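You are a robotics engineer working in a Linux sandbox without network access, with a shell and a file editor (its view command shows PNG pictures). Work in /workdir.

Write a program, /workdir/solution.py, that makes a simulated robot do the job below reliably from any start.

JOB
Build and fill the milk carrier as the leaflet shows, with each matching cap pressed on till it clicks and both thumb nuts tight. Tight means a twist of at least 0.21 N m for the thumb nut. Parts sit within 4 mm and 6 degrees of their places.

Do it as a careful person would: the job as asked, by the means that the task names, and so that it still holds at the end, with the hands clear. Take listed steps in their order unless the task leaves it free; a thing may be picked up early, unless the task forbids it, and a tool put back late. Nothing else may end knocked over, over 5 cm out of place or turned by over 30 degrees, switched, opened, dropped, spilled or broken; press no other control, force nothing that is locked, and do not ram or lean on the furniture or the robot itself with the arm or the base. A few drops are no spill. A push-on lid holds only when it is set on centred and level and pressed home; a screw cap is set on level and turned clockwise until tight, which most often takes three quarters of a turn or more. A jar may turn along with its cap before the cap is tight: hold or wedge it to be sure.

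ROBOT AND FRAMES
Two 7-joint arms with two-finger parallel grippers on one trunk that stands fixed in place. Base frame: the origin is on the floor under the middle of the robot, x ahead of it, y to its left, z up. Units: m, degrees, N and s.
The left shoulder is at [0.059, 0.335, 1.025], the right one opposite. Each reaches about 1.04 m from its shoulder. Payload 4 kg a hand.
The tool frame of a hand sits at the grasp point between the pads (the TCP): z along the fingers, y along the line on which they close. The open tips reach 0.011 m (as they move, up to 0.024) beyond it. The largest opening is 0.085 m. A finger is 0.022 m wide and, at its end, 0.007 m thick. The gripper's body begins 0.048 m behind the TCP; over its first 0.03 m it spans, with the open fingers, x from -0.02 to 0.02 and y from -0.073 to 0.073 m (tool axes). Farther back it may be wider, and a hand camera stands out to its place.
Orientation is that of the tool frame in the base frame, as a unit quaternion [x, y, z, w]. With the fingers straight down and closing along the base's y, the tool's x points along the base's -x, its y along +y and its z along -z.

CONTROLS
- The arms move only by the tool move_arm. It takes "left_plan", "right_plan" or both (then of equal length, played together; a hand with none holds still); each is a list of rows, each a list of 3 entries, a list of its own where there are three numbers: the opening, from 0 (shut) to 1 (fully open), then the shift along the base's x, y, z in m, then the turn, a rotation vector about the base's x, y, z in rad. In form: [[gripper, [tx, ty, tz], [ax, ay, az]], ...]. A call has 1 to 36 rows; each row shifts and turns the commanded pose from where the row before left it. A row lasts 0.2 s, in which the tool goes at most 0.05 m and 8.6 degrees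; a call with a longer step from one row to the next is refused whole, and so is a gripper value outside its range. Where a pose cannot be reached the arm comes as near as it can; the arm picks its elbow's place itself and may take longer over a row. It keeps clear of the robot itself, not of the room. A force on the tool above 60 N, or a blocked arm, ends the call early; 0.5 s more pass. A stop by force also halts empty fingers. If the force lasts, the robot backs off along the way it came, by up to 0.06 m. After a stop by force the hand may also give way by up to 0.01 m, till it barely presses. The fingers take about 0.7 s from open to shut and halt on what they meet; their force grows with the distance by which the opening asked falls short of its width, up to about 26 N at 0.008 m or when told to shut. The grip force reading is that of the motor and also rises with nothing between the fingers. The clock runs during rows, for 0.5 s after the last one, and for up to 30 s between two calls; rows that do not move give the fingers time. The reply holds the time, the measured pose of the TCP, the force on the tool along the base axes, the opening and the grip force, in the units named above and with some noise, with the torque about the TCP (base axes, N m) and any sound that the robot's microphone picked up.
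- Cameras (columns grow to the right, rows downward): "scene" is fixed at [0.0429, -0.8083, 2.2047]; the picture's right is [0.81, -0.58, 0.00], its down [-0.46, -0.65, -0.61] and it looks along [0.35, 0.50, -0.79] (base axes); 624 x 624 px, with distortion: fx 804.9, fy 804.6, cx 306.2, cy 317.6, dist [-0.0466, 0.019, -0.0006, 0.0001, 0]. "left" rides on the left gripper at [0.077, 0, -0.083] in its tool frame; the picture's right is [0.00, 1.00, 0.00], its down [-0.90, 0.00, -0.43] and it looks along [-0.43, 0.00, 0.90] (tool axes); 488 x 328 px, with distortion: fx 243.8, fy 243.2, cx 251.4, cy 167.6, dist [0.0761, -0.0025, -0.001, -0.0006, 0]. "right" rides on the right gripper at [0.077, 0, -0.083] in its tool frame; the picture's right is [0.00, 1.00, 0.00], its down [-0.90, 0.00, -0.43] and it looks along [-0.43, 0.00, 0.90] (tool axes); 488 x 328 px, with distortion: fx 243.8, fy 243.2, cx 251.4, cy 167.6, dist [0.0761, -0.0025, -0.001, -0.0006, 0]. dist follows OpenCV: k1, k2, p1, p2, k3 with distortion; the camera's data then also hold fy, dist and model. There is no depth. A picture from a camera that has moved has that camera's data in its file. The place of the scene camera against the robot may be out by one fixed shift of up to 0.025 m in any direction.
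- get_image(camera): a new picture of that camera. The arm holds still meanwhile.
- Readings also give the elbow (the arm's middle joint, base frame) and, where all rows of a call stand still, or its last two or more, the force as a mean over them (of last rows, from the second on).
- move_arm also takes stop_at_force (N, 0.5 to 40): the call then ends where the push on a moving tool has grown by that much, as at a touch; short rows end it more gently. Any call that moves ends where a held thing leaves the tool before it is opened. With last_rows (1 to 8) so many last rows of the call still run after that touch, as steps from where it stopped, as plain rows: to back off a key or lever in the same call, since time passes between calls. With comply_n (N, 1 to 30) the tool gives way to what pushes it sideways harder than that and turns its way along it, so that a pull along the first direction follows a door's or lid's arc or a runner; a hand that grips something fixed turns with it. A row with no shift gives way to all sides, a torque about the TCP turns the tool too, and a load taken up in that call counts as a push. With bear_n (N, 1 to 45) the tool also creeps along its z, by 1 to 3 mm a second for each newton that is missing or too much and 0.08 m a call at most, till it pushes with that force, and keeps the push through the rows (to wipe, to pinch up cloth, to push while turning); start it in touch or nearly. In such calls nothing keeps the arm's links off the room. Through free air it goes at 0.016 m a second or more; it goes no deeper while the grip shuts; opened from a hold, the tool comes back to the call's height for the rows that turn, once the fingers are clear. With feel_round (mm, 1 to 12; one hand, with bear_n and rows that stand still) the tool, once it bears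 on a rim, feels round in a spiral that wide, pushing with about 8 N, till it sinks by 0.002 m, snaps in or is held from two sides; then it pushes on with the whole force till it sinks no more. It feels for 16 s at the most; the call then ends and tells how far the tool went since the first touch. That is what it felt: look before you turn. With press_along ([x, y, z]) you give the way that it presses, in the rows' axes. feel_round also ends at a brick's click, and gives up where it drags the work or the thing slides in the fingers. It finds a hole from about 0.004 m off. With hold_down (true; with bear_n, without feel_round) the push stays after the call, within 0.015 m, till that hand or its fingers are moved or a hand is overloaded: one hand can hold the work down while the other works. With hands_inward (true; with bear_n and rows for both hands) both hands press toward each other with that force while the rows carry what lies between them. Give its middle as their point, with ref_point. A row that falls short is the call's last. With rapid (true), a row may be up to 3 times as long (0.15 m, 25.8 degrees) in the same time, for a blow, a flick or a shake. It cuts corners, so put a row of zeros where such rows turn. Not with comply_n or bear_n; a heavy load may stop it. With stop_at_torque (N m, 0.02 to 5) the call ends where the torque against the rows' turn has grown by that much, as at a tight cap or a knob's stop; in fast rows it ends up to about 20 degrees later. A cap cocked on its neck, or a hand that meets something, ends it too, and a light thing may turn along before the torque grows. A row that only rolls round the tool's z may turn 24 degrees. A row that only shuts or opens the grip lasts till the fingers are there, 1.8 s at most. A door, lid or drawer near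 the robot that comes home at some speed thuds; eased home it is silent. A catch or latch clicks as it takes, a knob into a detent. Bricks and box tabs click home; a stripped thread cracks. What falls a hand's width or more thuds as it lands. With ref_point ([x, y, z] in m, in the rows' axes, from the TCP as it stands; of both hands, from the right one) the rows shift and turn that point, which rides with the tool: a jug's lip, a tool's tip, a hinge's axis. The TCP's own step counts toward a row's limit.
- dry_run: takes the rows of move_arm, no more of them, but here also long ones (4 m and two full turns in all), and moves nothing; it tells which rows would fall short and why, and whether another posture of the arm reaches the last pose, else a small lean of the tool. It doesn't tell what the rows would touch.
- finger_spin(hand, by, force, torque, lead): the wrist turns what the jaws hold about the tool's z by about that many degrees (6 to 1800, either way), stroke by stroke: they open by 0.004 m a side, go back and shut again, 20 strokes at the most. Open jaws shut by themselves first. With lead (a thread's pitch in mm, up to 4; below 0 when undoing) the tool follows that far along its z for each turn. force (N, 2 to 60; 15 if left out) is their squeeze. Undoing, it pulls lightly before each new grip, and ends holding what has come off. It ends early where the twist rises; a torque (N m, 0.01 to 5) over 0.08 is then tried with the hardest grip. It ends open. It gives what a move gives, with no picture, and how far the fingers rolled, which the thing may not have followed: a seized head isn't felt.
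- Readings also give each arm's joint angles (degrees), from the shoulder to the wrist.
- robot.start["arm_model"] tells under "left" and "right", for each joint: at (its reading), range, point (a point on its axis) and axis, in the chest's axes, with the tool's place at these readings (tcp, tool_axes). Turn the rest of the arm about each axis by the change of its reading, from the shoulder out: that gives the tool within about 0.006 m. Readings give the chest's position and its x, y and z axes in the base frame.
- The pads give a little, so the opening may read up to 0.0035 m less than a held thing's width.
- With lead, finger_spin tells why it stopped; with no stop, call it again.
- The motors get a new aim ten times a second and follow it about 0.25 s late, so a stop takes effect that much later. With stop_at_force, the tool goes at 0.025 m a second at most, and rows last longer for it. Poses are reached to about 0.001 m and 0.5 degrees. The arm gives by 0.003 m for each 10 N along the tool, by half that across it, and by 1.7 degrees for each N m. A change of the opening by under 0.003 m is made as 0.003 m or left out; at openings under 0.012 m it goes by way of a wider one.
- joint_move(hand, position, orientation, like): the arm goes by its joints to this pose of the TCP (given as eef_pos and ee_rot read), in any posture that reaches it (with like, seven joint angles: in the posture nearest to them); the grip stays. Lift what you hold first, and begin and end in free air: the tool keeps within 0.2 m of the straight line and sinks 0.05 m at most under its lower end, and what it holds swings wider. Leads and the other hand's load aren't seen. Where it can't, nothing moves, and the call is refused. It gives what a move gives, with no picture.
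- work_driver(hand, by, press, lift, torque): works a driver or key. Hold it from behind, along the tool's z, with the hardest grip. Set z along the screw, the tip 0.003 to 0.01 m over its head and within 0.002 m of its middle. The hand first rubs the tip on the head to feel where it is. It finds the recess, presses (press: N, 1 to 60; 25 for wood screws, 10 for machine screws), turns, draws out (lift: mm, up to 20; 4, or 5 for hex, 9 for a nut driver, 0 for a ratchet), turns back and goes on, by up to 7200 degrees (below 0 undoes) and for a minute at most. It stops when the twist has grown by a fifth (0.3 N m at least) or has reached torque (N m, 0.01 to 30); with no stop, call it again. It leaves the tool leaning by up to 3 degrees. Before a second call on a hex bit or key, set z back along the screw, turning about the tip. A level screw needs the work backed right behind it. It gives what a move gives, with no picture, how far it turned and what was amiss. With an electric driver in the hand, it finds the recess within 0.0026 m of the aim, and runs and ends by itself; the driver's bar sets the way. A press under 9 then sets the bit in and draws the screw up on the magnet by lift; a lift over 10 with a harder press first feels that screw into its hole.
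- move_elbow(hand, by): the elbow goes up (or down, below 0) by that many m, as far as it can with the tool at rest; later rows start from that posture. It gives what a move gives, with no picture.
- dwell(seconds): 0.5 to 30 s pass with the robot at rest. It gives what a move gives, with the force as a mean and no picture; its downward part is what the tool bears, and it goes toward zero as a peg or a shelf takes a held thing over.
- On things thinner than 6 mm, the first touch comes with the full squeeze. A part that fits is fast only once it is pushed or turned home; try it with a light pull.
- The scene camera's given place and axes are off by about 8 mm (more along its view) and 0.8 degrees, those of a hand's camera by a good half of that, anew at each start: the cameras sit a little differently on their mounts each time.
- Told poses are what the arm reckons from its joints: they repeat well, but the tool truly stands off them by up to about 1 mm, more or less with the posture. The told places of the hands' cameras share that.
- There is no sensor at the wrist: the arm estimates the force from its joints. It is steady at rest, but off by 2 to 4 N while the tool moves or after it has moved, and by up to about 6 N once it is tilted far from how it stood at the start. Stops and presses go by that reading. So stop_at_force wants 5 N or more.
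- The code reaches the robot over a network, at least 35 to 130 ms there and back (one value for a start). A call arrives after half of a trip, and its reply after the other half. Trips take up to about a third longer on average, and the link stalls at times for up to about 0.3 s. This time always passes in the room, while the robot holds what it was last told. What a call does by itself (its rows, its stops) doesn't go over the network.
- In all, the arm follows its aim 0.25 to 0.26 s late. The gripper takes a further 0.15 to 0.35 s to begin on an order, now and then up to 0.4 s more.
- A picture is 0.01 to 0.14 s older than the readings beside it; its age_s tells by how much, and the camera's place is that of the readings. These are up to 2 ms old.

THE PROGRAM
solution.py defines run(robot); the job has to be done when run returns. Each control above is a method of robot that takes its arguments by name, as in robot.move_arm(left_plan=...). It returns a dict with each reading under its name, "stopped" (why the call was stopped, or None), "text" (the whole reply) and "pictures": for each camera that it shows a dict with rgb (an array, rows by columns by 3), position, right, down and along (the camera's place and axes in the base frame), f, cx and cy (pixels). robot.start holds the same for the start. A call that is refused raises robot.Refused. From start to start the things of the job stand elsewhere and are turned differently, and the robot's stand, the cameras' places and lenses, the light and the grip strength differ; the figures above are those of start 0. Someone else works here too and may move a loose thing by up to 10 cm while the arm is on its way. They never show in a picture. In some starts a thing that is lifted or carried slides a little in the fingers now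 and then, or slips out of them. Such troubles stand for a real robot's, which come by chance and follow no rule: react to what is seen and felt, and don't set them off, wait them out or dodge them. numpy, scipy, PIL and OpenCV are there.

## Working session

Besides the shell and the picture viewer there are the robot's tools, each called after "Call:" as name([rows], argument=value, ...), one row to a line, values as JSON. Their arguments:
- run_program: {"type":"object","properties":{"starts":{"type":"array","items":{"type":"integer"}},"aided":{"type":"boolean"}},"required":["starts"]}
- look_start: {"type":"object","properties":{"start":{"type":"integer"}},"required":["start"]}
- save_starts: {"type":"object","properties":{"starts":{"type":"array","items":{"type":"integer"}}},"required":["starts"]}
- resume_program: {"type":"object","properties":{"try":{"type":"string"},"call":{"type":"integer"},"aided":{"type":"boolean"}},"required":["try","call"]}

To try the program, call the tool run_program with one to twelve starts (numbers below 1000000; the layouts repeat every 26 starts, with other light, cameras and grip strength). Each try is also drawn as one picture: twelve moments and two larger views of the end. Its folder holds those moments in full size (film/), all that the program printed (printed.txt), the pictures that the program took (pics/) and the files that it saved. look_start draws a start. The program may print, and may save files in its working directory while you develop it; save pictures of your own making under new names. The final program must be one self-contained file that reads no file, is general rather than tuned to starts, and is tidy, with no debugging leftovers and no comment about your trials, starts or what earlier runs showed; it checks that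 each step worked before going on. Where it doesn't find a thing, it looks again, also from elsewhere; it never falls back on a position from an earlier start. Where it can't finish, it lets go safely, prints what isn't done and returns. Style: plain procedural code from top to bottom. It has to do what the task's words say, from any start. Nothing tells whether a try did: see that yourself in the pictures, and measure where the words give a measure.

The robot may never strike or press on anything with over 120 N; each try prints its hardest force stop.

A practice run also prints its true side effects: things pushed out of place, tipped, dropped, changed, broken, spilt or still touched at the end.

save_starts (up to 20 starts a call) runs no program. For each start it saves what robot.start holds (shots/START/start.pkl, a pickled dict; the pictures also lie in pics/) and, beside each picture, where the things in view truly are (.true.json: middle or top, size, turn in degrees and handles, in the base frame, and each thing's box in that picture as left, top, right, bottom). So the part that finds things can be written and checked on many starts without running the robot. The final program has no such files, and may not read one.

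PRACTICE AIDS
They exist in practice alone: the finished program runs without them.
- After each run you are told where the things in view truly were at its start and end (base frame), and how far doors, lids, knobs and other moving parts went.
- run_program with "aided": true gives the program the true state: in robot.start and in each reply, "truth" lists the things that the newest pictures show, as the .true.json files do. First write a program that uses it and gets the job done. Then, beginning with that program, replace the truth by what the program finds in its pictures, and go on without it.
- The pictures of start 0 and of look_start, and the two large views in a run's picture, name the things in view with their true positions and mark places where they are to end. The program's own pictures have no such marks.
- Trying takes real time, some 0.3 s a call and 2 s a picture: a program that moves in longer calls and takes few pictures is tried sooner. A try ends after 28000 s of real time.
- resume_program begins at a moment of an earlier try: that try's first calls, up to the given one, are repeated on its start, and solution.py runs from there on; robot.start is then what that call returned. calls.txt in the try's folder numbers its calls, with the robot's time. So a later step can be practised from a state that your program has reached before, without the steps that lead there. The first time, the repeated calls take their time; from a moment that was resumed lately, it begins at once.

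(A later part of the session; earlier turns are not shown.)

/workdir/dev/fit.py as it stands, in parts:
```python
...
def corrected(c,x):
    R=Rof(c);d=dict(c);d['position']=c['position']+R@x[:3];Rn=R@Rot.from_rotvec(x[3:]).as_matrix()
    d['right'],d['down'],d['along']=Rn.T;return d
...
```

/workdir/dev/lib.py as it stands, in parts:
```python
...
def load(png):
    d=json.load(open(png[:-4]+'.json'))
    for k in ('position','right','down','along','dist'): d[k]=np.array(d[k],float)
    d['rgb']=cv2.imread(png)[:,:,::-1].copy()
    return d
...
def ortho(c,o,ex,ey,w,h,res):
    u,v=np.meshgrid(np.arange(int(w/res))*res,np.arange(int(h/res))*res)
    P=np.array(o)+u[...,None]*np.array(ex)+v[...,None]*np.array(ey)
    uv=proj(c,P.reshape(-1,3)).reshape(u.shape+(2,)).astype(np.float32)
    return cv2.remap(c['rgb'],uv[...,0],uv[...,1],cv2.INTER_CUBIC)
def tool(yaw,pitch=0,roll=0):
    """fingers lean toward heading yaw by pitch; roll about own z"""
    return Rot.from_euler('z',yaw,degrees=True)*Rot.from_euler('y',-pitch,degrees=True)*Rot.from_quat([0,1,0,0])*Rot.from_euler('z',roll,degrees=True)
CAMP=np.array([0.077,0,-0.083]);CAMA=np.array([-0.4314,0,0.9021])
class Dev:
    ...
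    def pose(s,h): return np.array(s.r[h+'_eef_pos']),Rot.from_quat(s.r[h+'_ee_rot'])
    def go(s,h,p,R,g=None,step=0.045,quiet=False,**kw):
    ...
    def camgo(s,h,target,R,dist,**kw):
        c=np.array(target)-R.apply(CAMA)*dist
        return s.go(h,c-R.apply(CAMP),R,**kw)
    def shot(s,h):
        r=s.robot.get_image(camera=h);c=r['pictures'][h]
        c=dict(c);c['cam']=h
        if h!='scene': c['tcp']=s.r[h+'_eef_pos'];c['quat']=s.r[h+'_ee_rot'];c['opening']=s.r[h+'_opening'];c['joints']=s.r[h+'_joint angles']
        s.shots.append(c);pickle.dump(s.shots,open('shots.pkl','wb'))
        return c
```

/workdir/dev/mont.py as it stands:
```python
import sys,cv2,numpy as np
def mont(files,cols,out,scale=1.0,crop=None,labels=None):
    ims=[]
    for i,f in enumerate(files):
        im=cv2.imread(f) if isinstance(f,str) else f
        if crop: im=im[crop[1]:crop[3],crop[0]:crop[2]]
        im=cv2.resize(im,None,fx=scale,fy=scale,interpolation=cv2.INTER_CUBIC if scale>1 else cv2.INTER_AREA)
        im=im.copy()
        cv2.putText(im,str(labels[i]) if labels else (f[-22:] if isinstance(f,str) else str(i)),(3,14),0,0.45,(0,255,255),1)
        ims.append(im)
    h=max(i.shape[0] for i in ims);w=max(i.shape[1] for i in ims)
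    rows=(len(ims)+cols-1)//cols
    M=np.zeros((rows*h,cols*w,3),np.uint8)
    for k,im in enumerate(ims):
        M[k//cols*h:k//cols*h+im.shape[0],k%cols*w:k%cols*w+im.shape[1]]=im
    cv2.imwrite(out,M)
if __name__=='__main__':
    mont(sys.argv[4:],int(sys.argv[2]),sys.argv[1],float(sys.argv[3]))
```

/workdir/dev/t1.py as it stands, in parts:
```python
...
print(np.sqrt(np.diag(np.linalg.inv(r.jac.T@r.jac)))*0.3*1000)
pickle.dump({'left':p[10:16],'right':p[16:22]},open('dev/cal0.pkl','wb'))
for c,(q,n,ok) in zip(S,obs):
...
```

```bash
cd /workdir; cat >> dev/lib.py <<'E'
def _still(s,h,n=2,g=None):
    if g is not None: s.g[h]=g
    s.r=s.robot.move_arm(**{h+'_plan':[[s.g[h],[0,0,0],[0,0,0]]]*n});return s.r
Dev.still=_still
def _look(s,h,pos,target,up=(0,0,1),**kw):
    a=np.array(target,float)-pos;a/=np.linalg.norm(a);r=np.cross(a,up);r/=np.linalg.norm(r);d=np.cross(a,r)
    Rc=np.array([[0,1,0],[-0.9021,0,-0.4314],[-0.4314,0,0.9021]]).T
    R=Rot.from_matrix(np.array([r,d,a]).T@Rc.T)
    s.go(h,np.array(pos)-R.apply(CAMP),R,**kw);s.still(h);return s.shot(h)
Dev.look=_look
E
cat > solution.py <<'E'
import sys; sys.path.insert(0,'/workdir/dev')
from lib import *
def run(robot):
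    D=Dev(robot)
    D.go('right',[0.45,-0.35,1.1],tool(0,0,90),quiet=True)
    D.go('right',[0.45,-0.35,1.1],tool(0,25,180),quiet=True)
    D.go('left',[0.5,0.2,1.05],tool(0,0,-90),g=0,quiet=True)
    for p in ([0.58,0.11,0.78],[0.635,0.06,0.795]):
        D.go('left',[p[0],p[1],0.98],tool(0,0,-90),quiet=True)
        D.go('left',p,tool(0,0,-90),quiet=True);print(D.still('left',3)['left_ft_force'])
        r=D.go('left',np.array(p)-[0,0,0.025],tool(0,0,-90),stop_at_force=5,step=0.001,quiet=True)
        print(r['stopped'],r['left_eef_pos'],r['left_ft_force']);r=D.still('left',3);print(r['left_eef_pos'],r['left_ft_force'])
        D.go('left',[p[0],p[1],0.98],tool(0,0,-90),quiet=True)
    D.go('left',[0.6,0.3,1.05],tool(-1,30,-180),g=0.4,quiet=True)
    R=tool(-1,30,-180);p=np.array([0.754-0.03,0.3745,0.89])
    D.go('left',p-R.apply([0,0,0.08]),R,quiet=True);D.still('left');D.shot('left')
    D.go('left',p,R);D.still('left');D.shot('left')
    r=D.still('left',1,g=0);print(r['left_opening'],r['left_grasp_force'],r['left_ft_force']);D.shot('left')
    D.go('left',p+[0,0,0.1],R,quiet=True);r=D.still('left',3);print(r['left_opening'],r['left_ft_force'],r['left_ft_torque']);D.shot('left')
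    D.go('left',[0.55,0.3,1.05],R,quiet=True)
    D.go('left',[0.55,0.15,1.1],R);D.still('left')
    c=np.array([0.58,0.15,1.1-0.06])
    D.look('right',c+[-0.03,-0.25,0.08],c)
    D.look('right',c+[-0.0,-0.2,0.0],c)
    D.look('right',c+[-0.0,-0.17,-0.06],c-[0,0,0.06])
    D.look('right',c+[-0.03,-0.3,0.08],c)
    D.go('left',[0.55,0.1,1.1],tool(-90,30,-180),quiet=True)
    D.go('left',[0.55,0.05,1.1],tool(-140,30,-180));D.still('left');D.shot('scene')
    D.shot('right')
    print(D.r['text'])
E
```

```text
(no output)
```

Call:
run_program(starts=[0])

```text
start 0: the program ran to its end; ended at 71 s after 47 calls; force stops 0; side effects: carry end1 is still touched; picture: runs/007_start0/film.png
truly, at the start (base frame, m): carrier floor middle [0.697, 0.019, 0.844], turned -92.0 degrees; end board middle [0.756, 0.425, 0.835], turned -91.0 degrees; side board middle [0.753, 0.334, 0.78], turned -1.0 degrees; short divider middle [0.751, 0.228, 0.775], turned -91.0 degrees; freezer block middle [0.607, -0.35, 0.792], turned 117.0 degrees; end board middle [0.754, 0.377, 0.835], turned -91.0 degrees; side board middle [0.752, 0.3, 0.78], turned -1.0 degrees; short divider middle [0.75, 0.196, 0.775], turned -91.0 degrees; freezer block middle [0.765, -0.275, 0.792], turned -89.0 degrees; long divider middle [0.751, 0.264, 0.775], turned -1.0 degrees; handle bar middle [0.826, 0.037, 0.748], turned -89.0 degrees; plain milk bottle middle [0.693, -0.352, 0.81], turned 51.0 degrees; cacao milk bottle middle [0.706, -0.207, 0.81], turned 111.0 degrees; cacao milk bottle middle [0.617, -0.241, 0.81], turned 54.0 degrees; plain milk bottle middle [0.804, -0.158, 0.81], turned -90.0 degrees; thumb nut middle [0.549, -0.106, 0.748], turned -88.0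 degrees
truly, at the end (base frame, m): carrier floor middle [0.697, 0.019, 0.844], turned -92.0 degrees; end board middle [0.756, 0.425, 0.835], turned -91.0 degrees; side board middle [0.753, 0.334, 0.78], turned -1.0 degrees; short divider middle [0.751, 0.228, 0.775], turned -91.0 degrees; freezer block middle [0.607, -0.35, 0.792], turned 117.0 degrees; end board middle [0.528, 0.028, 1.046], turned 130.0 degrees; side board middle [0.752, 0.3, 0.78], turned -1.0 degrees; short divider middle [0.75, 0.196, 0.775], turned -91.0 degrees; freezer block middle [0.765, -0.275, 0.792], turned -89.0 degrees; long divider middle [0.751, 0.264, 0.775], turned -1.0 degrees; handle bar middle [0.826, 0.037, 0.748], turned -89.0 degrees; plain milk bottle middle [0.693, -0.352, 0.81], turned 51.0 degrees; cacao milk bottle middle [0.715, -0.206, 0.81], turned 108.0 degrees; cacao milk bottle middle [0.666, -0.168, 0.767], turned -49.0 degrees; plain milk bottle middle [0.804, -0.158, 0.81], turned -90.0 degrees; thumb nut middle [0.549, -0.106, 0.748], turned -88.0 degrees
19 (left hand): the force on the tool changed by as much as was asked; the commanded pose now lies on the row's line, as far along as the tool got [0.5795, 0.1103, 0.7642] [0.3, 0.4, 0.7]
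[0.5797, 0.1102, 0.7642] [0.6, 0.3, 0.2]
[-1.8, 0.5, -1.0]
stopped in row 19 (left hand): the force on the tool changed by as much as was asked; the commanded pose now lies on the row's line, as far along as the tool got [0.6358, 0.0609, 0.7809] [-0.8, 1.7, 0.4]
[0.636, 0.0608, 0.7809] [-0.5, 1.5, -0.2]
left [0.724  0.3745 0.89  ] err [-0.1  0.7 -0.5] 0.3 None 42.0 j [-8.4, 39.2, -4.7, 89.0, -1.0, 22.3, 7.6]
0.0099 26.1 [0.3, 0.4, -1.5]
0.0099 [-0.4, 1.4, -3.1] [-0.09, 0.0, -0.07]
left [0.55 0.15 1.1 ] err [ 0.6 -0.4 -0.9] 0.3 None 50.5 j [21.2, 10.4, -8.2, 93.0, 19.8, 51.2, -36.8]
right [ 0.5611 -0.0078  1.0552] err [-0.5  0.  -0.2] 0.3 None 55.1 j [-21.7, 58.5, -38.2, 102.1, -86.3, 65.6, 156.0]
right [0.58   0.0581 1.0063] err [ -2.4 -10.3  14.8] 3.9 stopped in row 3 (right hand): the arm was blocked (hand on something outside); the commanded pose is now the measured one 57.6 j [-12.8, 76.3, -40.5, 86.7, -83.2, 74.2, 158.7]
right [0.58   0.0881 0.9463] err [ -0.5 -24.1  83.8] 4.9 stopped in row 2 (right hand): the arm was blocked (hand on something outside); the commanded pose is now the measured one 59.8 j [-10.7, 77.7, -41.9, 83.0, -82.2, 75.2, 160.2]
right [ 0.5595 -0.0546  1.0597] err [-0.  -0.4 -0.8] 0.2 None 62.3 j [-26.7, 60.0, -37.6, 100.9, -80.7, 71.0, 153.2]
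left [0.55 0.05 1.1 ] err [-0.2  0.5  1.2] 0.4 None 69.3 j [9.7, 54.5, -39.6, 22.4, 2.4, 117.2, 103.4]
clock: 70.2
left_eef_pos: [0.5498, 0.0505, 1.1009]
left_ee_rot: [-0.333, 0.907, -0.09, -0.241]
left_ft_force: [-0.3, 0.1, -3.1]
left_mean force: [-0.39, 0.25, -3.14]
left_ft_torque: [0.03, 0.19, -0.06]
left_opening: 0.0099
left_grasp_force: 25.9
left_joint angles: [9.7, 54.5, -39.6, 22.4, 2.4, 117.2, 103.4]
left_elbow: [0.3961, 0.28, 1.2718]
right_eef_pos: [0.5595, -0.0548, 1.0589]
right_ee_rot: [0.471, 0.427, 0.571, -0.519]
right_ft_force: [3.1, 1.0, 3.8]
right_mean force: [3.02, 0.89, 3.84]
right_ft_torque: [-0.18, 0.17, 0.6]
right_opening: 0.0853
right_grasp_force: 0.1
right_joint angles: [-26.7, 60.1, -37.6, 100.8, -80.6, 71.2, 153.2]
right_elbow: [0.3812, -0.4991, 1.2381]
left joints allow a turn about the tool's z of: [70.0, -280.0]
chest position: [-0.0001, 0.0, 1.0247]
chest axes: [[1.0, 0.0, 0.0], [0.0, 1.0, 0.0], [0.0, 0.0, 1.0]]
hardest press of base, trunk or arm so far: 109 N
stops so far: 2
```

```bash
cd /workdir; python3 - <<'E'
import sys; sys.path.insert(0,'dev')
from fit import *
from mont import mont
S=pickle.load(open('runs/007_start0/shots.pkl','rb'))
ims=[s['rgb'][:,:,::-1] for s in S]
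ims[8]=ims[8][100:428,50:538]
mont([ims[i] for i in (2,3,4,7,8,9)],2,'dev/m1.png',1.6,labels=(2,3,4,7,8,9))
E
```

```text
(no output)
```

View /workdir/dev/m1.png

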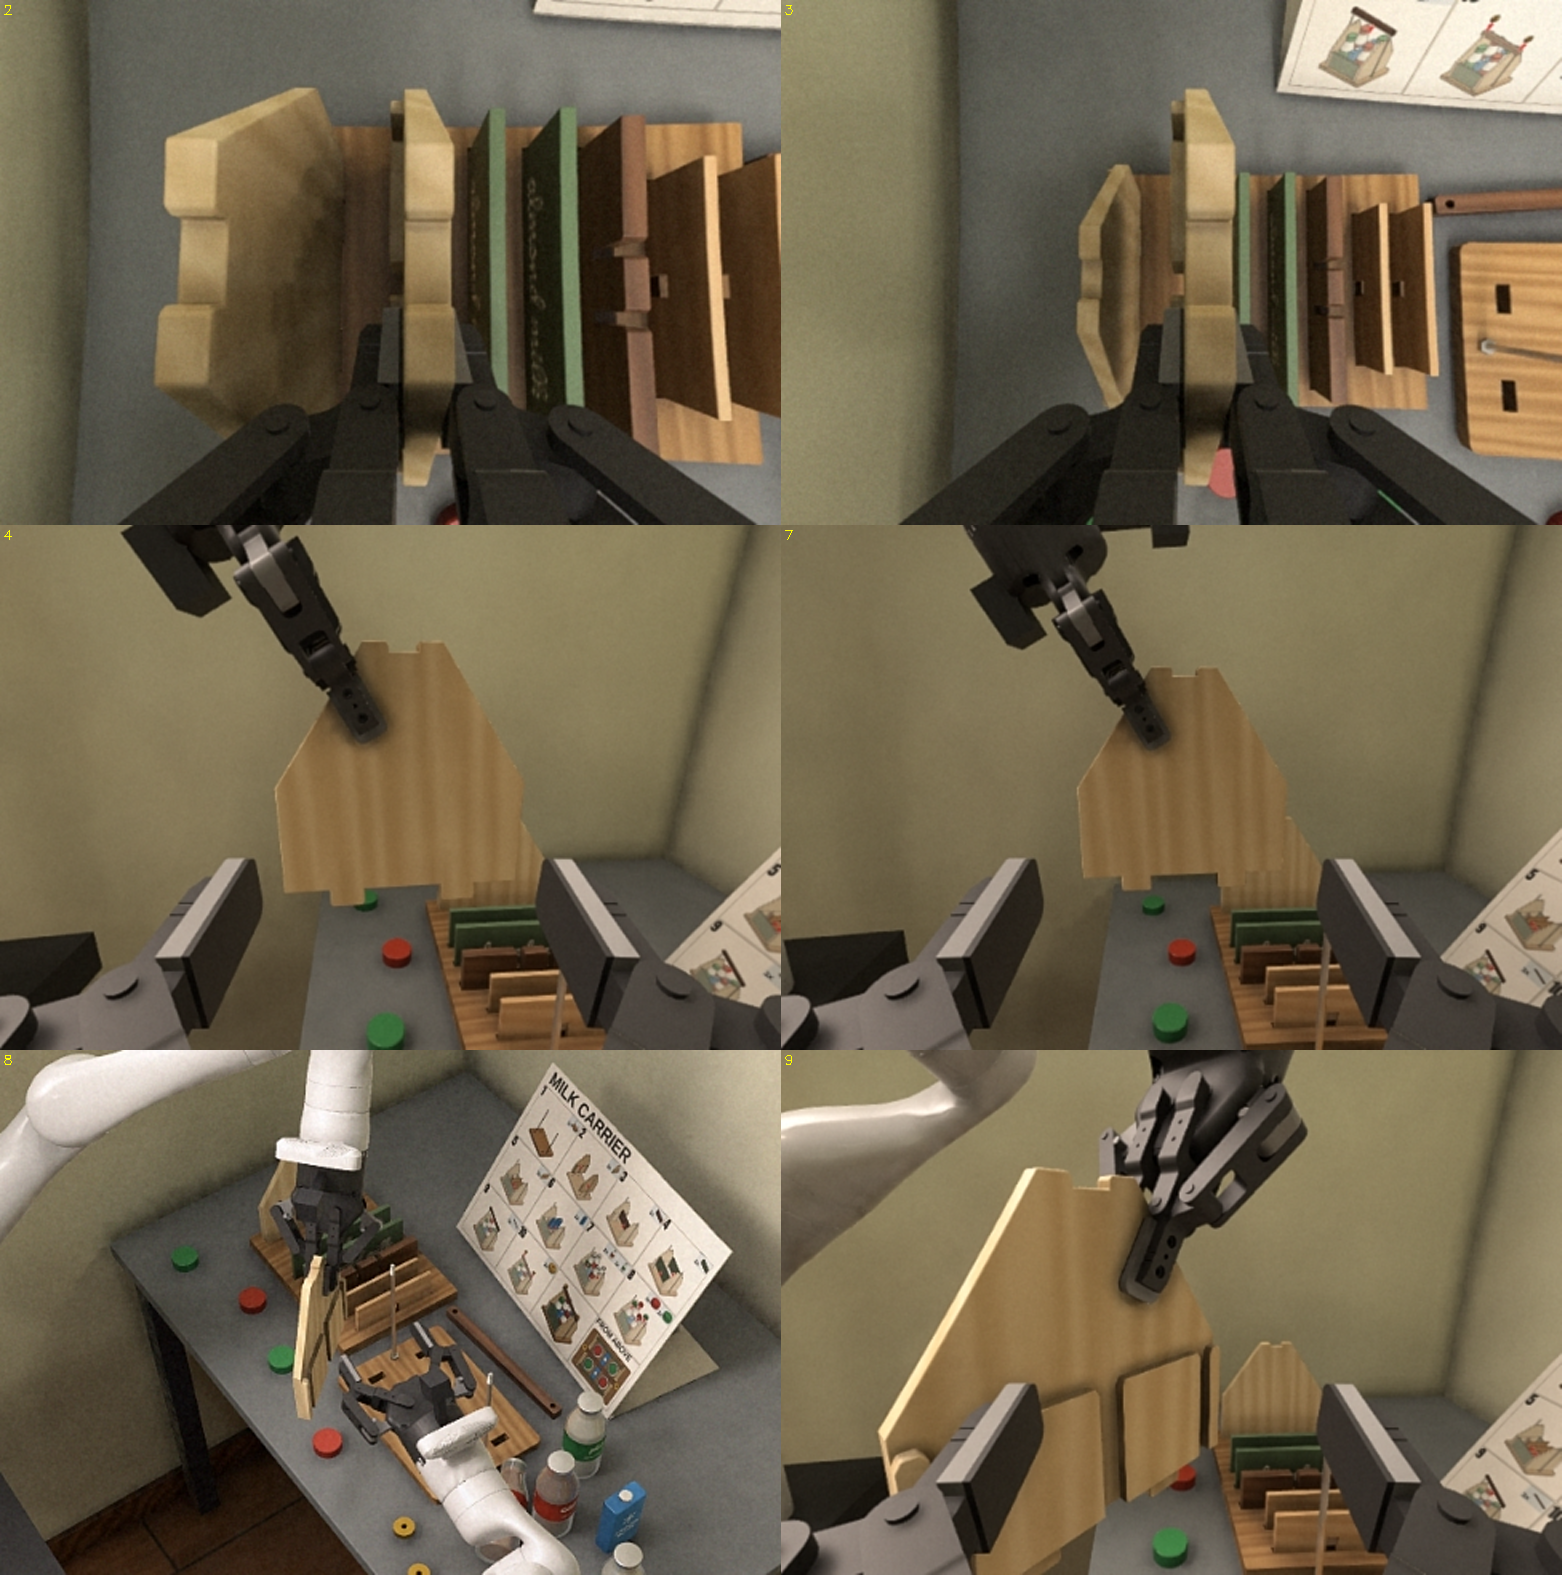

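```bash
cd /workdir; cat > solution.py <<'E'
import sys; sys.path.insert(0,'/workdir/dev')
from lib import *
def run(robot):
    D=Dev(robot);q=dict(quiet=True)
    D.go('right',[0.45,-0.3,1.15],tool(0,0,90),**q)
    D.go('right',[0.45,-0.2,1.25],tool(45,45,180),**q)
    D.look('right',np.array([0.5,-0.07,1.2]),[0.5,0.15,1.2],**q)
    D.go('left',[0.5,0.3,1.1],tool(0,0,-90),**q)
    D.go('left',[0.55,0.3,1.1],tool(0,25,-180),**q)
    def show(p,R): D.go('left',p,R,**q);D.still('left');c=D.shot('right');c['other']=(D.r['left_eef_pos'],D.r['left_ee_rot'],D.r['left_opening']);D.shot('left')
    def fetch(p,R,g,shows,lift=0.1):
        p=np.array(p)
        D.go('left',[0.6,0.28,1.1],R,g=g,**q)
        D.go('left',p+[0,0,lift],R,**q);D.go('left',p,R,**q);D.still('left');r=D.still('left',1,g=0);f0=D.still('left',3)['left_ft_force']
        D.go('left',p+[0,0,lift],R,**q);r=D.still('left',3);print(r['left_opening'],f0,r['left_ft_force'])
        D.go('left',[0.55,0.28,1.15],R,**q)
        for s in shows: show(*s)
        D.go('left',[0.55,0.28,1.15],R,**q)
        D.go('left',p+[0,0,lift],R,**q);D.go('left',p+[0,0,0.03],R,**q);D.still('left');r=D.go('left',p,R,stop_at_force=8,**q);print(r['stopped'],r['left_eef_pos'])
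        D.still('left',1,g=g);D.go('left',p+[0,0,lift],R,**q)
    show([0.5,0.22,1.09],tool(0,0,-180));show([0.5,0.22,1.09],tool(0,0,-90));D.still('left',1,g=0.12);show([0.5,0.22,1.09],tool(0,0,-90));show([0.5,0.22,1.09],tool(0,0,-180))
    fetch([0.754,0.3745,0.895],tool(-1,10,-180),0.4,[([0.48,0.14,1.22],tool(0,10,-180)),([0.48,0.15,1.22],tool(-20,10,-90)),([0.48,0.15,1.22],tool(0,10,-10)),([0.45,0.12,1.24],tool(0,10,-10))],lift=0.04)
    R=tool(-1,25,-180)
    fetch([0.751,0.264,0.80],R,0.35,[([0.5,0.07,1.23],tool(0,25,-180))],lift=0.2)
    fetch([0.751,0.228,0.80],R,0.3,[([0.5,0.07,1.23],tool(0,25,-180))],lift=0.2)
    fetch([0.752,0.300,0.81],R,0.3,[([0.5,0.07,1.23],tool(0,25,-180))],lift=0.2)
    D.shot('scene')
E
```

```text
(no output)
```

Call:
run_program(starts=[0])

```text
start 0: the program ran to its end; ended at 158 s after 117 calls; force stops 1, the hardest at 60 N; side effects: none; picture: runs/008_start0/film.png
truly, at the start (base frame, m): carrier floor middle [0.697, 0.019, 0.844], turned -92.0 degrees; end board middle [0.756, 0.425, 0.835], turned -91.0 degrees; side board middle [0.753, 0.334, 0.78], turned -1.0 degrees; short divider middle [0.751, 0.228, 0.775], turned -91.0 degrees; freezer block middle [0.607, -0.35, 0.792], turned 117.0 degrees; end board middle [0.754, 0.377, 0.835], turned -91.0 degrees; side board middle [0.752, 0.3, 0.78], turned -1.0 degrees; short divider middle [0.75, 0.196, 0.775], turned -91.0 degrees; freezer block middle [0.765, -0.275, 0.792], turned -89.0 degrees; long divider middle [0.751, 0.264, 0.775], turned -1.0 degrees; handle bar middle [0.826, 0.037, 0.748], turned -89.0 degrees; plain milk bottle middle [0.693, -0.352, 0.81], turned 51.0 degrees; cacao milk bottle middle [0.706, -0.207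, 0.81], turned 111.0 degrees; cacao milk bottle middle [0.617, -0.241, 0.81], turned 54.0 degrees; plain milk bottle middle [0.804, -0.158, 0.81], turned -90.0 degrees; thumb nut middle [0.549, -0.106, 0.748], turned -88.0 degrees
truly, at the end (base frame, m): carrier floor middle [0.697, 0.019, 0.844], turned -92.0 degrees; end board middle [0.756, 0.425, 0.835], turned -91.0 degrees; side board middle [0.754, 0.334, 0.78], turned -1.0 degrees; short divider middle [0.75, 0.228, 0.775], turned -91.0 degrees; freezer block middle [0.607, -0.35, 0.792], turned 117.0 degrees; end board middle [0.755, 0.377, 0.835], turned -91.0 degrees; side board middle [0.757, 0.306, 0.787], turned 0.0 degrees; short divider middle [0.751, 0.196, 0.775], turned -91.0 degrees; freezer block middle [0.765, -0.275, 0.792], turned -89.0 degrees; long divider middle [0.752, 0.264, 0.775], turned -1.0 degrees; handle bar middle [0.826, 0.037, 0.748], turned -89.0 degrees; plain milk bottle middle [0.693, -0.352, 0.81], turned 51.0 degrees; cacao milk bottle middle [0.706, -0.207, 0.81], turned 111.0 degrees; cacao milk bottle middle [0.617, -0.241, 0.81], turned 54.0 degrees; plain milk bottle middle [0.804, -0.158, 0.81], turned -90.0 degrees; thumb nut middle [0.549, -0.106, 0.748], turned -88.0 degrees
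0.0099 [-4.3, -0.2, 11.3] [-0.8, 0.0, -2.8]
stopped in row 1 (left hand): the force on the tool changed by as much as was asked; the commanded pose now lies on the row's line, as far along as the tool got [0.7548, 0.3741, 0.9053]
0.0 [-0.3, 0.8, 3.6] [-0.5, 1.3, -1.2]
stopped in row 1 (left hand): the force on the tool changed by as much as was asked; the commanded pose now lies on the row's line, as far along as the tool got [0.7505, 0.2645, 0.8315]
0.006 [0.2, 1.5, -1.5] [-1.0, 1.0, -1.2]
stopped in row 1 (left hand): the force on the tool changed by as much as was asked; the commanded pose now lies on the row's line, as far along as the tool got [0.7517, 0.2276, 0.8138]
0.0 [0.7, 0.6, -0.9] [0.0, 0.5, -1.7]
stopped in row 1 (left hand): the force on the tool changed by as much as was asked; the commanded pose now lies on the row's line, as far along as the tool got [0.7512, 0.3, 0.8483]
```

View /workdir/runs/008_start0/film.png

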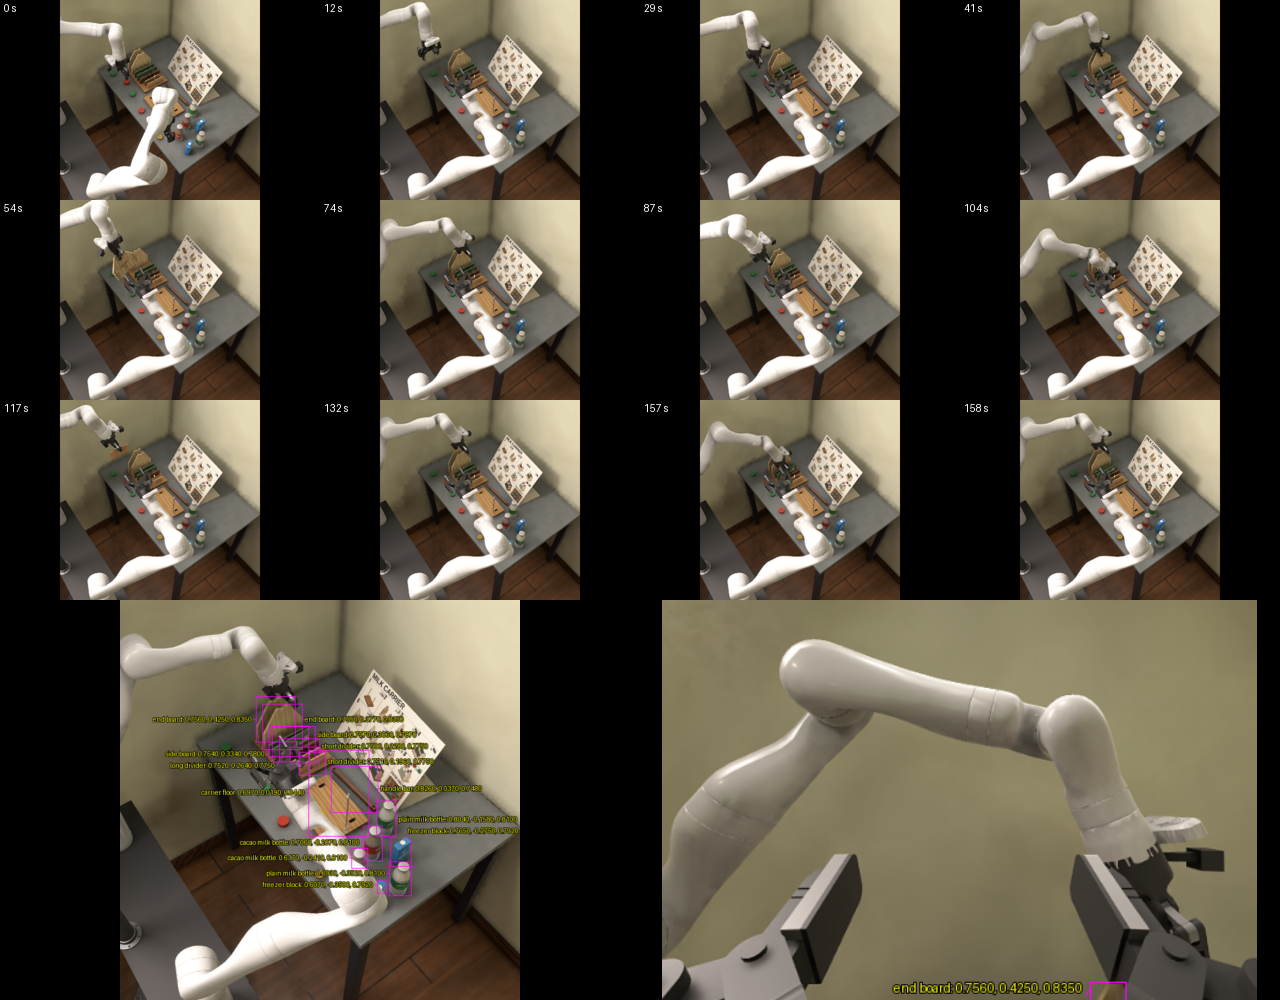

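```bash
cd /workdir; python3 - <<'E'
import sys; sys.path.insert(0,'dev')
from fit import *
from mont import mont
S=pickle.load(open('runs/008_start0/shots.pkl','rb'))
cal=pickle.load(open('dev/cal0.pkl','rb'))
R=[corrected(s,cal['right']) for s in S if 'other' in s]
def grid(im,x0,y0,res,step=0.02):
    im=im[:,:,::-1].copy()
    for v in np.arange(-0.4,0.4,step):
        u=int(round((v-x0)/res));w=int(round((v-y0)/res))
        if 0<=u<im.shape[1]: im[:,u]=im[:,u]*0.6+np.array([0,100,100]);cv2.putText(im,str(int(round(v*1000))),(u+1,im.shape[0]-3),0,0.3,(255,255,255),1)
        if 0<=w<im.shape[0]: im[w]=im[w]*0.6+np.array([0,100,100]);cv2.putText(im,str(int(round(v*1000))),(1,w-1),0,0.3,(255,255,255),1)
    return im
ims=[]
for i in range(4):
    c=R[i];p=np.array(c['other'][0]);M=Rot.from_quat(c['other'][1]).as_matrix()
    ex=M[:,0] if i in(0,3) else M[:,1]
    ims.append(grid(ortho(c,p-ex*0.12-M[:,2]*0.26,ex,M[:,2],0.24,0.30,0.0006),-0.12,-0.26,0.0006))
ims=[np.clip((i/255.)**0.6*255,0,255).astype(np.uint8) for i in ims]
mont(ims,4,'dev/m1.png')
E
```

```text
(no output)
```

View /workdir/dev/m1.png

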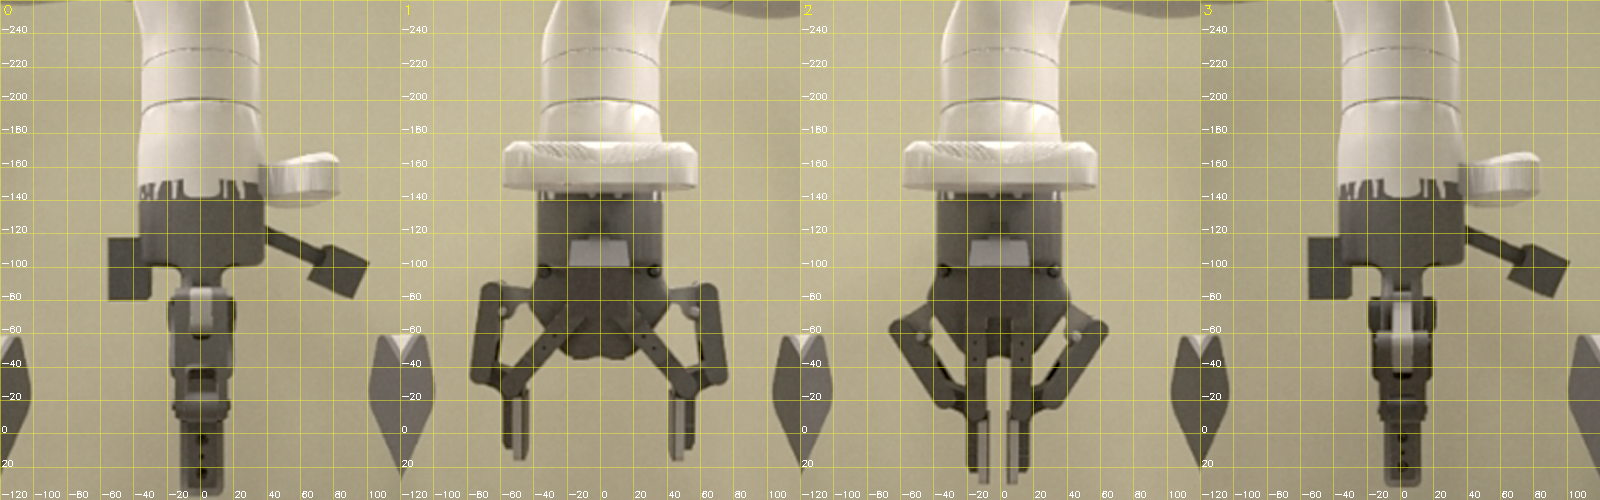

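```bash
cd /workdir; cat >> dev/fit.py <<'E'
def grid(im,x0,y0,res,step=0.02,a=0.25):
    im=im[:,:,::-1].copy()
    for v in np.arange(-0.4,0.4,step):
        u=int(round((v-x0)/res));w=int(round((v-y0)/res))
        if 0<=u<im.shape[1]: im[:,u]=im[:,u]*(1-a)+np.array([255,255,0])*a;cv2.putText(im,str(int(round(v*1000))),(u+1,im.shape[0]-3),0,0.35,(255,255,255),1)
        if 0<=w<im.shape[0]: im[w]=im[w]*(1-a)+np.array([255,255,0])*a;cv2.putText(im,str(int(round(v*1000))),(1,w-1),0,0.35,(255,255,255),1)
    return im
E
python3 - <<'E'
import sys; sys.path.insert(0,'dev')
from fit import *
from mont import mont
S=pickle.load(open('runs/008_start0/shots.pkl','rb'))
cal=pickle.load(open('dev/cal0.pkl','rb'))
R=[corrected(s,cal['right']) for s in S if 'other' in s]
ims=[]
for i,off,tilt in ((4,0.005,10),(7,0.011,10),(9,0.003,25)):
    c=R[i];p=np.array(c['other'][0]);M=Rot.from_quat(c['other'][1]).as_matrix()
    t=np.radians(tilt);ex=M[:,0]*np.cos(t)+M[:,2]*np.sin(t);ez=M[:,2]*np.cos(t)-M[:,0]*np.sin(t)
    n=M[:,1]*np.sign(M[:,1]@(c['position']-p))
    ims.append(grid(ortho(c,p+n*off-ex*0.1-ez*0.04,ex,ez,0.2,0.21,0.0003),-0.1,-0.04,0.0003))
ims.append(cv2.resize(R[5]['rgb'][:,80:410,::-1],None,fx=2,fy=2,interpolation=cv2.INTER_CUBIC))
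mont(ims,2,'dev/m1.png')
E
```

```text
(no output)
```

View /workdir/dev/m1.png

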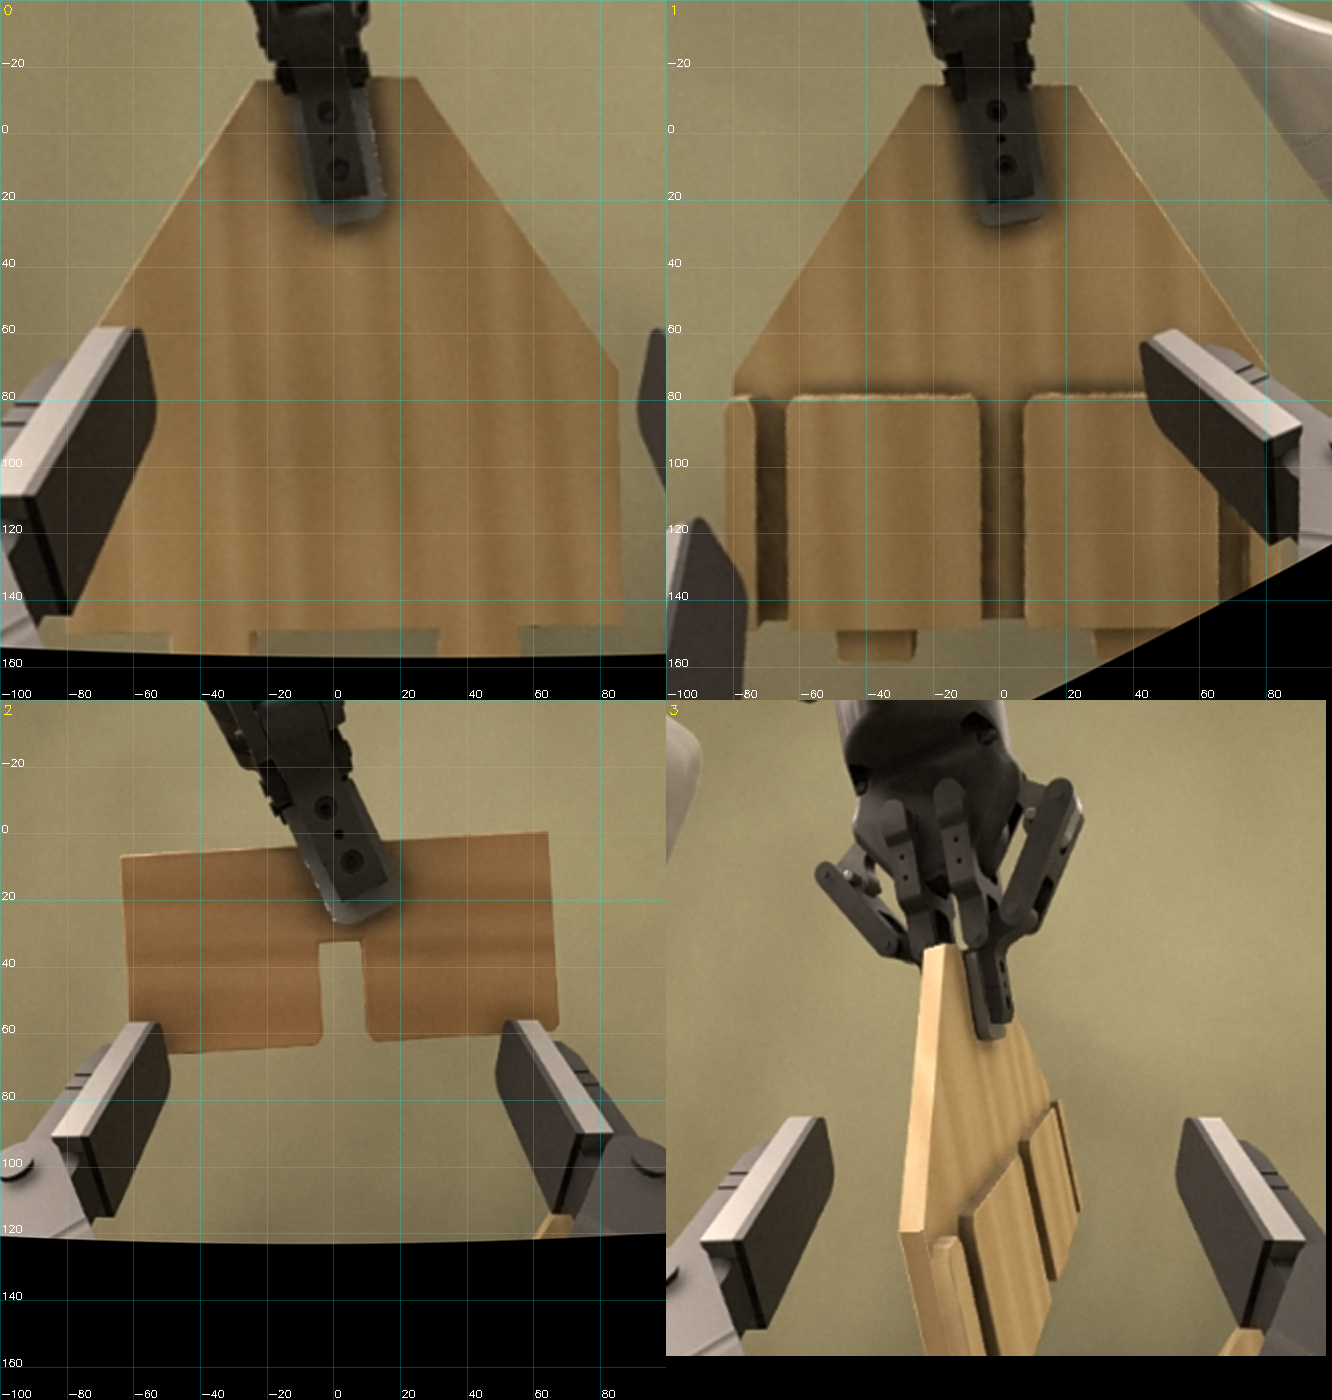

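```bash
cd /workdir
cat > solution.py <<'E'
import sys,time; sys.path.insert(0,'/workdir/dev')
from lib import *
def run(robot):
    D=Dev(robot);q=dict(quiet=True);t0=time.time()
    D.go('left',[0.5,0.3,1.1],tool(0,0,-90),**q)
    D.go('left',[0.55,0.3,1.1],tool(0,25,-180),**q)
    for p in ([0.62,0.25,1.05],[0.6,0.3,1.0],[0.68,0.35,1.02]):
        R=tool(0,25,-180)
        for k in range(3):
            D.go('left',p,R,**q);D.still('left');a,b=D.pose('left');print(np.round((a-p)*1e3,1),np.round(np.degrees((b*R.inv()).as_rotvec()),2),end=' | ')
        print()
    r=robot.dry_run(left_plan=[[1,[0.1,0,0.1],[0,0,0]],[1,[0.2,0,0],[0,0,0]],[1,[-0.3,0,-0.1],[0,0,3.0]],[1,[0,0,0],[0,0,1.0]]]);print(r)
    r=robot.dry_run(left_plan=[[1,[-0.1,0,0.1],[0,0,0]]]);print(r)
    r=robot.move_arm(left_plan=[[1,[0.03,0,0.03],[0,0,0]]]*8);print(r['stopped'],r['left_eef_pos'],r['text'][:200])
    r=robot.move_arm(left_plan=[[1,[-0.03,0,-0.015],[0,0,0]]]*8);print(r['stopped'],r['left_eef_pos']);D.r=r
    R=tool(-1,10,-180);p=np.array([0.754,0.3745,0.895])
    D.go('left',p+[0,0,0.08],R,g=0.3,**q);D.go('left',p,R,stop_at_force=6,step=0.003);r=D.still('left',1,g=0);print(r['left_eef_pos'],r['left_ft_force'],r['left_opening']);D.shot('left')
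    D.go('left',p+[0,0,0.012],R,step=0.003,**q);D.still('left');D.shot('left');D.go('left',p,R,stop_at_force=6,step=0.001);D.still('left',1,g=0.3);D.go('left',[0.7,0.3745,1.05],R,g=0.3,**q)
    print('t',time.time()-t0,D.r['clock'])
    for t,R,d in [([0.751,0.264,0.79],tool(20,35,-180),0.2),([0.58,0.175,0.75],tool(0,40,-180),0.16),([0.70,0.128,0.94],tool(0,40,-180),0.17)]:
        D.go('left',[0.62,0.25,1.03],R,g=1,**q);D.camgo('left',t,R,d,**q);D.still('left');D.shot('left')
    D.go('left',[0.5,0.35,1.1],tool(0,25,-180),**q)
    D.go('right',[0.45,-0.3,1.1],tool(0,0,90),**q)
    D.go('right',[0.5,-0.3,1.1],tool(0,25,180),**q)
    for t,R,d in [([0.617,-0.241,0.83],tool(0,25,180),0.22),([0.617,-0.241,0.82],tool(10,15,0+90),0.24),([0.617,-0.241,0.82],tool(10,35,30),0.24),([0.55,-0.106,0.75],tool(20,25,180),0.16),([0.55,-0.106,0.75],tool(20,30,30),0.17)]:
        D.camgo('right',t,R,d+0.1,**q);D.camgo('right',t,R,d,**q);D.still('right');D.shot('right');D.camgo('right',t,R,d+0.12,**q)
    print('t',time.time()-t0,D.r['clock'])
E
```

```text
(no output)
```

Call:
run_program(starts=[0])

```text
start 0: the program ran to its end; ended at 108 s after 74 calls; force stops 0; side effects: none; picture: runs/009_start0/film.png
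truly, at the start (base frame, m): carrier floor middle [0.697, 0.019, 0.844], turned -92.0 degrees; end board middle [0.756, 0.425, 0.835], turned -91.0 degrees; side board middle [0.753, 0.334, 0.78], turned -1.0 degrees; short divider middle [0.751, 0.228, 0.775], turned -91.0 degrees; freezer block middle [0.607, -0.35, 0.792], turned 117.0 degrees; end board middle [0.754, 0.377, 0.835], turned -91.0 degrees; side board middle [0.752, 0.3, 0.78], turned -1.0 degrees; short divider middle [0.75, 0.196, 0.775], turned -91.0 degrees; freezer block middle [0.765, -0.275, 0.792], turned -89.0 degrees; long divider middle [0.751, 0.264, 0.775], turned -1.0 degrees; handle bar middle [0.826, 0.037, 0.748], turned -89.0 degrees; plain milk bottle middle [0.693, -0.352, 0.81], turned 51.0 degrees; cacao milk bottle middle [0.706, -0.207, 0.81], turned 111.0 degrees; cacao milk bottle middle [0.617, -0.241, 0.81], turned 54.0 degrees; plain milk bottle middle [0.804, -0.158, 0.81], turned -90.0 degrees; thumb nut middle [0.549, -0.106, 0.748], turned -88.0 degrees
truly, at the end (base frame, m): carrier floor middle [0.697, 0.019, 0.844], turned -92.0 degrees; end board middle [0.756, 0.425, 0.835], turned -92.0 degrees; side board middle [0.753, 0.334, 0.78], turned -1.0 degrees; short divider middle [0.751, 0.228, 0.775], turned -91.0 degrees; freezer block middle [0.607, -0.35, 0.792], turned 117.0 degrees; end board middle [0.755, 0.378, 0.835], turned -91.0 degrees; side board middle [0.752, 0.3, 0.78], turned -1.0 degrees; short divider middle [0.75, 0.196, 0.775], turned -91.0 degrees; freezer block middle [0.765, -0.275, 0.792], turned -89.0 degrees; long divider middle [0.751, 0.264, 0.775], turned -1.0 degrees; handle bar middle [0.826, 0.037, 0.748], turned -89.0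 degrees; plain milk bottle middle [0.693, -0.352, 0.81], turned 51.0 degrees; cacao milk bottle middle [0.706, -0.207, 0.81], turned 111.0 degrees; cacao milk bottle middle [0.617, -0.241, 0.81], turned 54.0 degrees; plain milk bottle middle [0.804, -0.158, 0.81], turned -90.0 degrees; thumb nut middle [0.549, -0.106, 0.748], turned -88.0 degrees
[-0.4  0.6 -0.9] [-0.05  0.18  0.22] | [0.6 0.  0.4] [ 0.41 -0.07 -0.26] | [-0.7 -0.2 -0.2] [-0.05  0.18  0.22] | 
[0.1 0.  0. ] [-0.2  -0.07 -0.16] | [0.1 0.  0. ] [-0.2  -0.07 -0.16] | [-0.3  0.2  0.1] [0.31 0.04 0.19] | 
[ 0.2 -0.2 -0.4] [-0.05 -0.18  0.22] | [0.  0.2 0.2] [ 0.3   0.18 -0.29] | [0.  0.3 0.3] [-0.5   0.04  0.12] | 
{'stopped': None, 'text': 'left hand would fall short: row 2, 3, 4 (row 2: joint 4 at its end (1 is at the shoulder); short by 0.156 m and 0.0 degrees; no clear posture reaches the last pose from here; it does with the tool turned by [-18.0, -21.0, 13.0] degrees about the base axes)', 'left hand would fall short': 'row 2, 3, 4 (row 2: joint 4 at its end (1 is at the shoulder); short by 0.156 m and 0.0 degrees; no clear posture reaches the last pose from here; it does with the tool turned by [-18.0, -21.0, 13.0] degrees about the base axes)', 'pictures': {}}
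{'stopped': None, 'text': 'every row is in reach', 'every row is in reach': '', 'pictures': {}}
None [0.8069, 0.3503, 1.147] clock: 26.3
left_eef_pos: [0.8069, 0.3503, 1.147]
left_ee_rot: [0.976, 0.003, 0.218, 0.003]
left_ft_force: [-0.8, 1.5, -0.7]
left_ft_torque: [-0.14, -0.1, 0.03]
left_opening: 0.0853
left_grasp_force: 
None [0.5661, 0.3506, 1.0272]
left [0.754  0.3745 0.895 ] err [ 0.9 -0.6 -1.6] 0.3 None 37.1 j [-5.4, 53.9, -3.7, 50.0, 2.6, 66.6, 3.5]
[0.755, 0.3742, 0.894] [-1.1, 0.6, -0.8] 0.0099
left [0.754  0.3745 0.895 ] err [ 0.1  0.3 -0.1] 0.5 None 44.1 j [-5.5, 53.2, -3.8, 51.2, 2.7, 65.5, 4.0]
t 37.503151655197144 47.4
t 86.68921661376953 107.8
```

```bash
cd /workdir; cat runs/009_start0/printed.txt | cut -c1-700; python3 dev/mont.py dev/m1.png 3 1.1 $(ls runs/009_start0/pics/*.png | tail -n +4)
```

```text
[-0.4  0.6 -0.9] [-0.05  0.18  0.22] | [0.6 0.  0.4] [ 0.41 -0.07 -0.26] | [-0.7 -0.2 -0.2] [-0.05  0.18  0.22] | 
[0.1 0.  0. ] [-0.2  -0.07 -0.16] | [0.1 0.  0. ] [-0.2  -0.07 -0.16] | [-0.3  0.2  0.1] [0.31 0.04 0.19] | 
[ 0.2 -0.2 -0.4] [-0.05 -0.18  0.22] | [0.  0.2 0.2] [ 0.3   0.18 -0.29] | [0.  0.3 0.3] [-0.5   0.04  0.12] | 
{'stopped': None, 'text': 'left hand would fall short: row 2, 3, 4 (row 2: joint 4 at its end (1 is at the shoulder); short by 0.156 m and 0.0 degrees; no clear posture reaches the last pose from here; it does with the tool turned by [-18.0, -21.0, 13.0] degrees about the base axes)', 'left hand would fall short': 'row 2, 3, 4 (row 2: joint 4 at its end (1 is at the shoulder); short by 0.156 m and 0.0 degrees; no clear posture reaches the last pose from here; it does with the tool turned by [-18.0, -21.0, 13.0] degrees about the base axes)', 'pictures': {}}
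{'stopped': None, 'text': 'every row is in reach', 'every row is in reach': '', 'pictures': {}}
None [0.8069, 0.3503, 1.147] clock: 26.3
left_eef_pos: [0.8069, 0.3503, 1.147]
left_ee_rot: [0.976, 0.003, 0.218, 0.003]
left_ft_force: [-0.8, 1.5, -0.7]
left_ft_torque: [-0.14, -0.1, 0.03]
left_opening: 0.0853
left_grasp_force: 
None [0.5661, 0.3506, 1.0272]
left [0.754  0.3745 0.895 ] err [ 0.9 -0.6 -1.6] 0.3 None 37.1 j [-5.4, 53.9, -3.7, 50.0, 2.6, 66.6, 3.5]
[0.755, 0.3742, 0.894] [-1.1, 0.6, -0.8] 0.0099
left [0.754  0.3745 0.895 ] err [ 0.1  0.3 -0.1] 0.5 None 44.1 j [-5.5, 53.2, -3.8, 51.2, 2.7, 65.5, 4.0]
t 37.503151655197144 47.4
t 86.68921661376953 107.8
```

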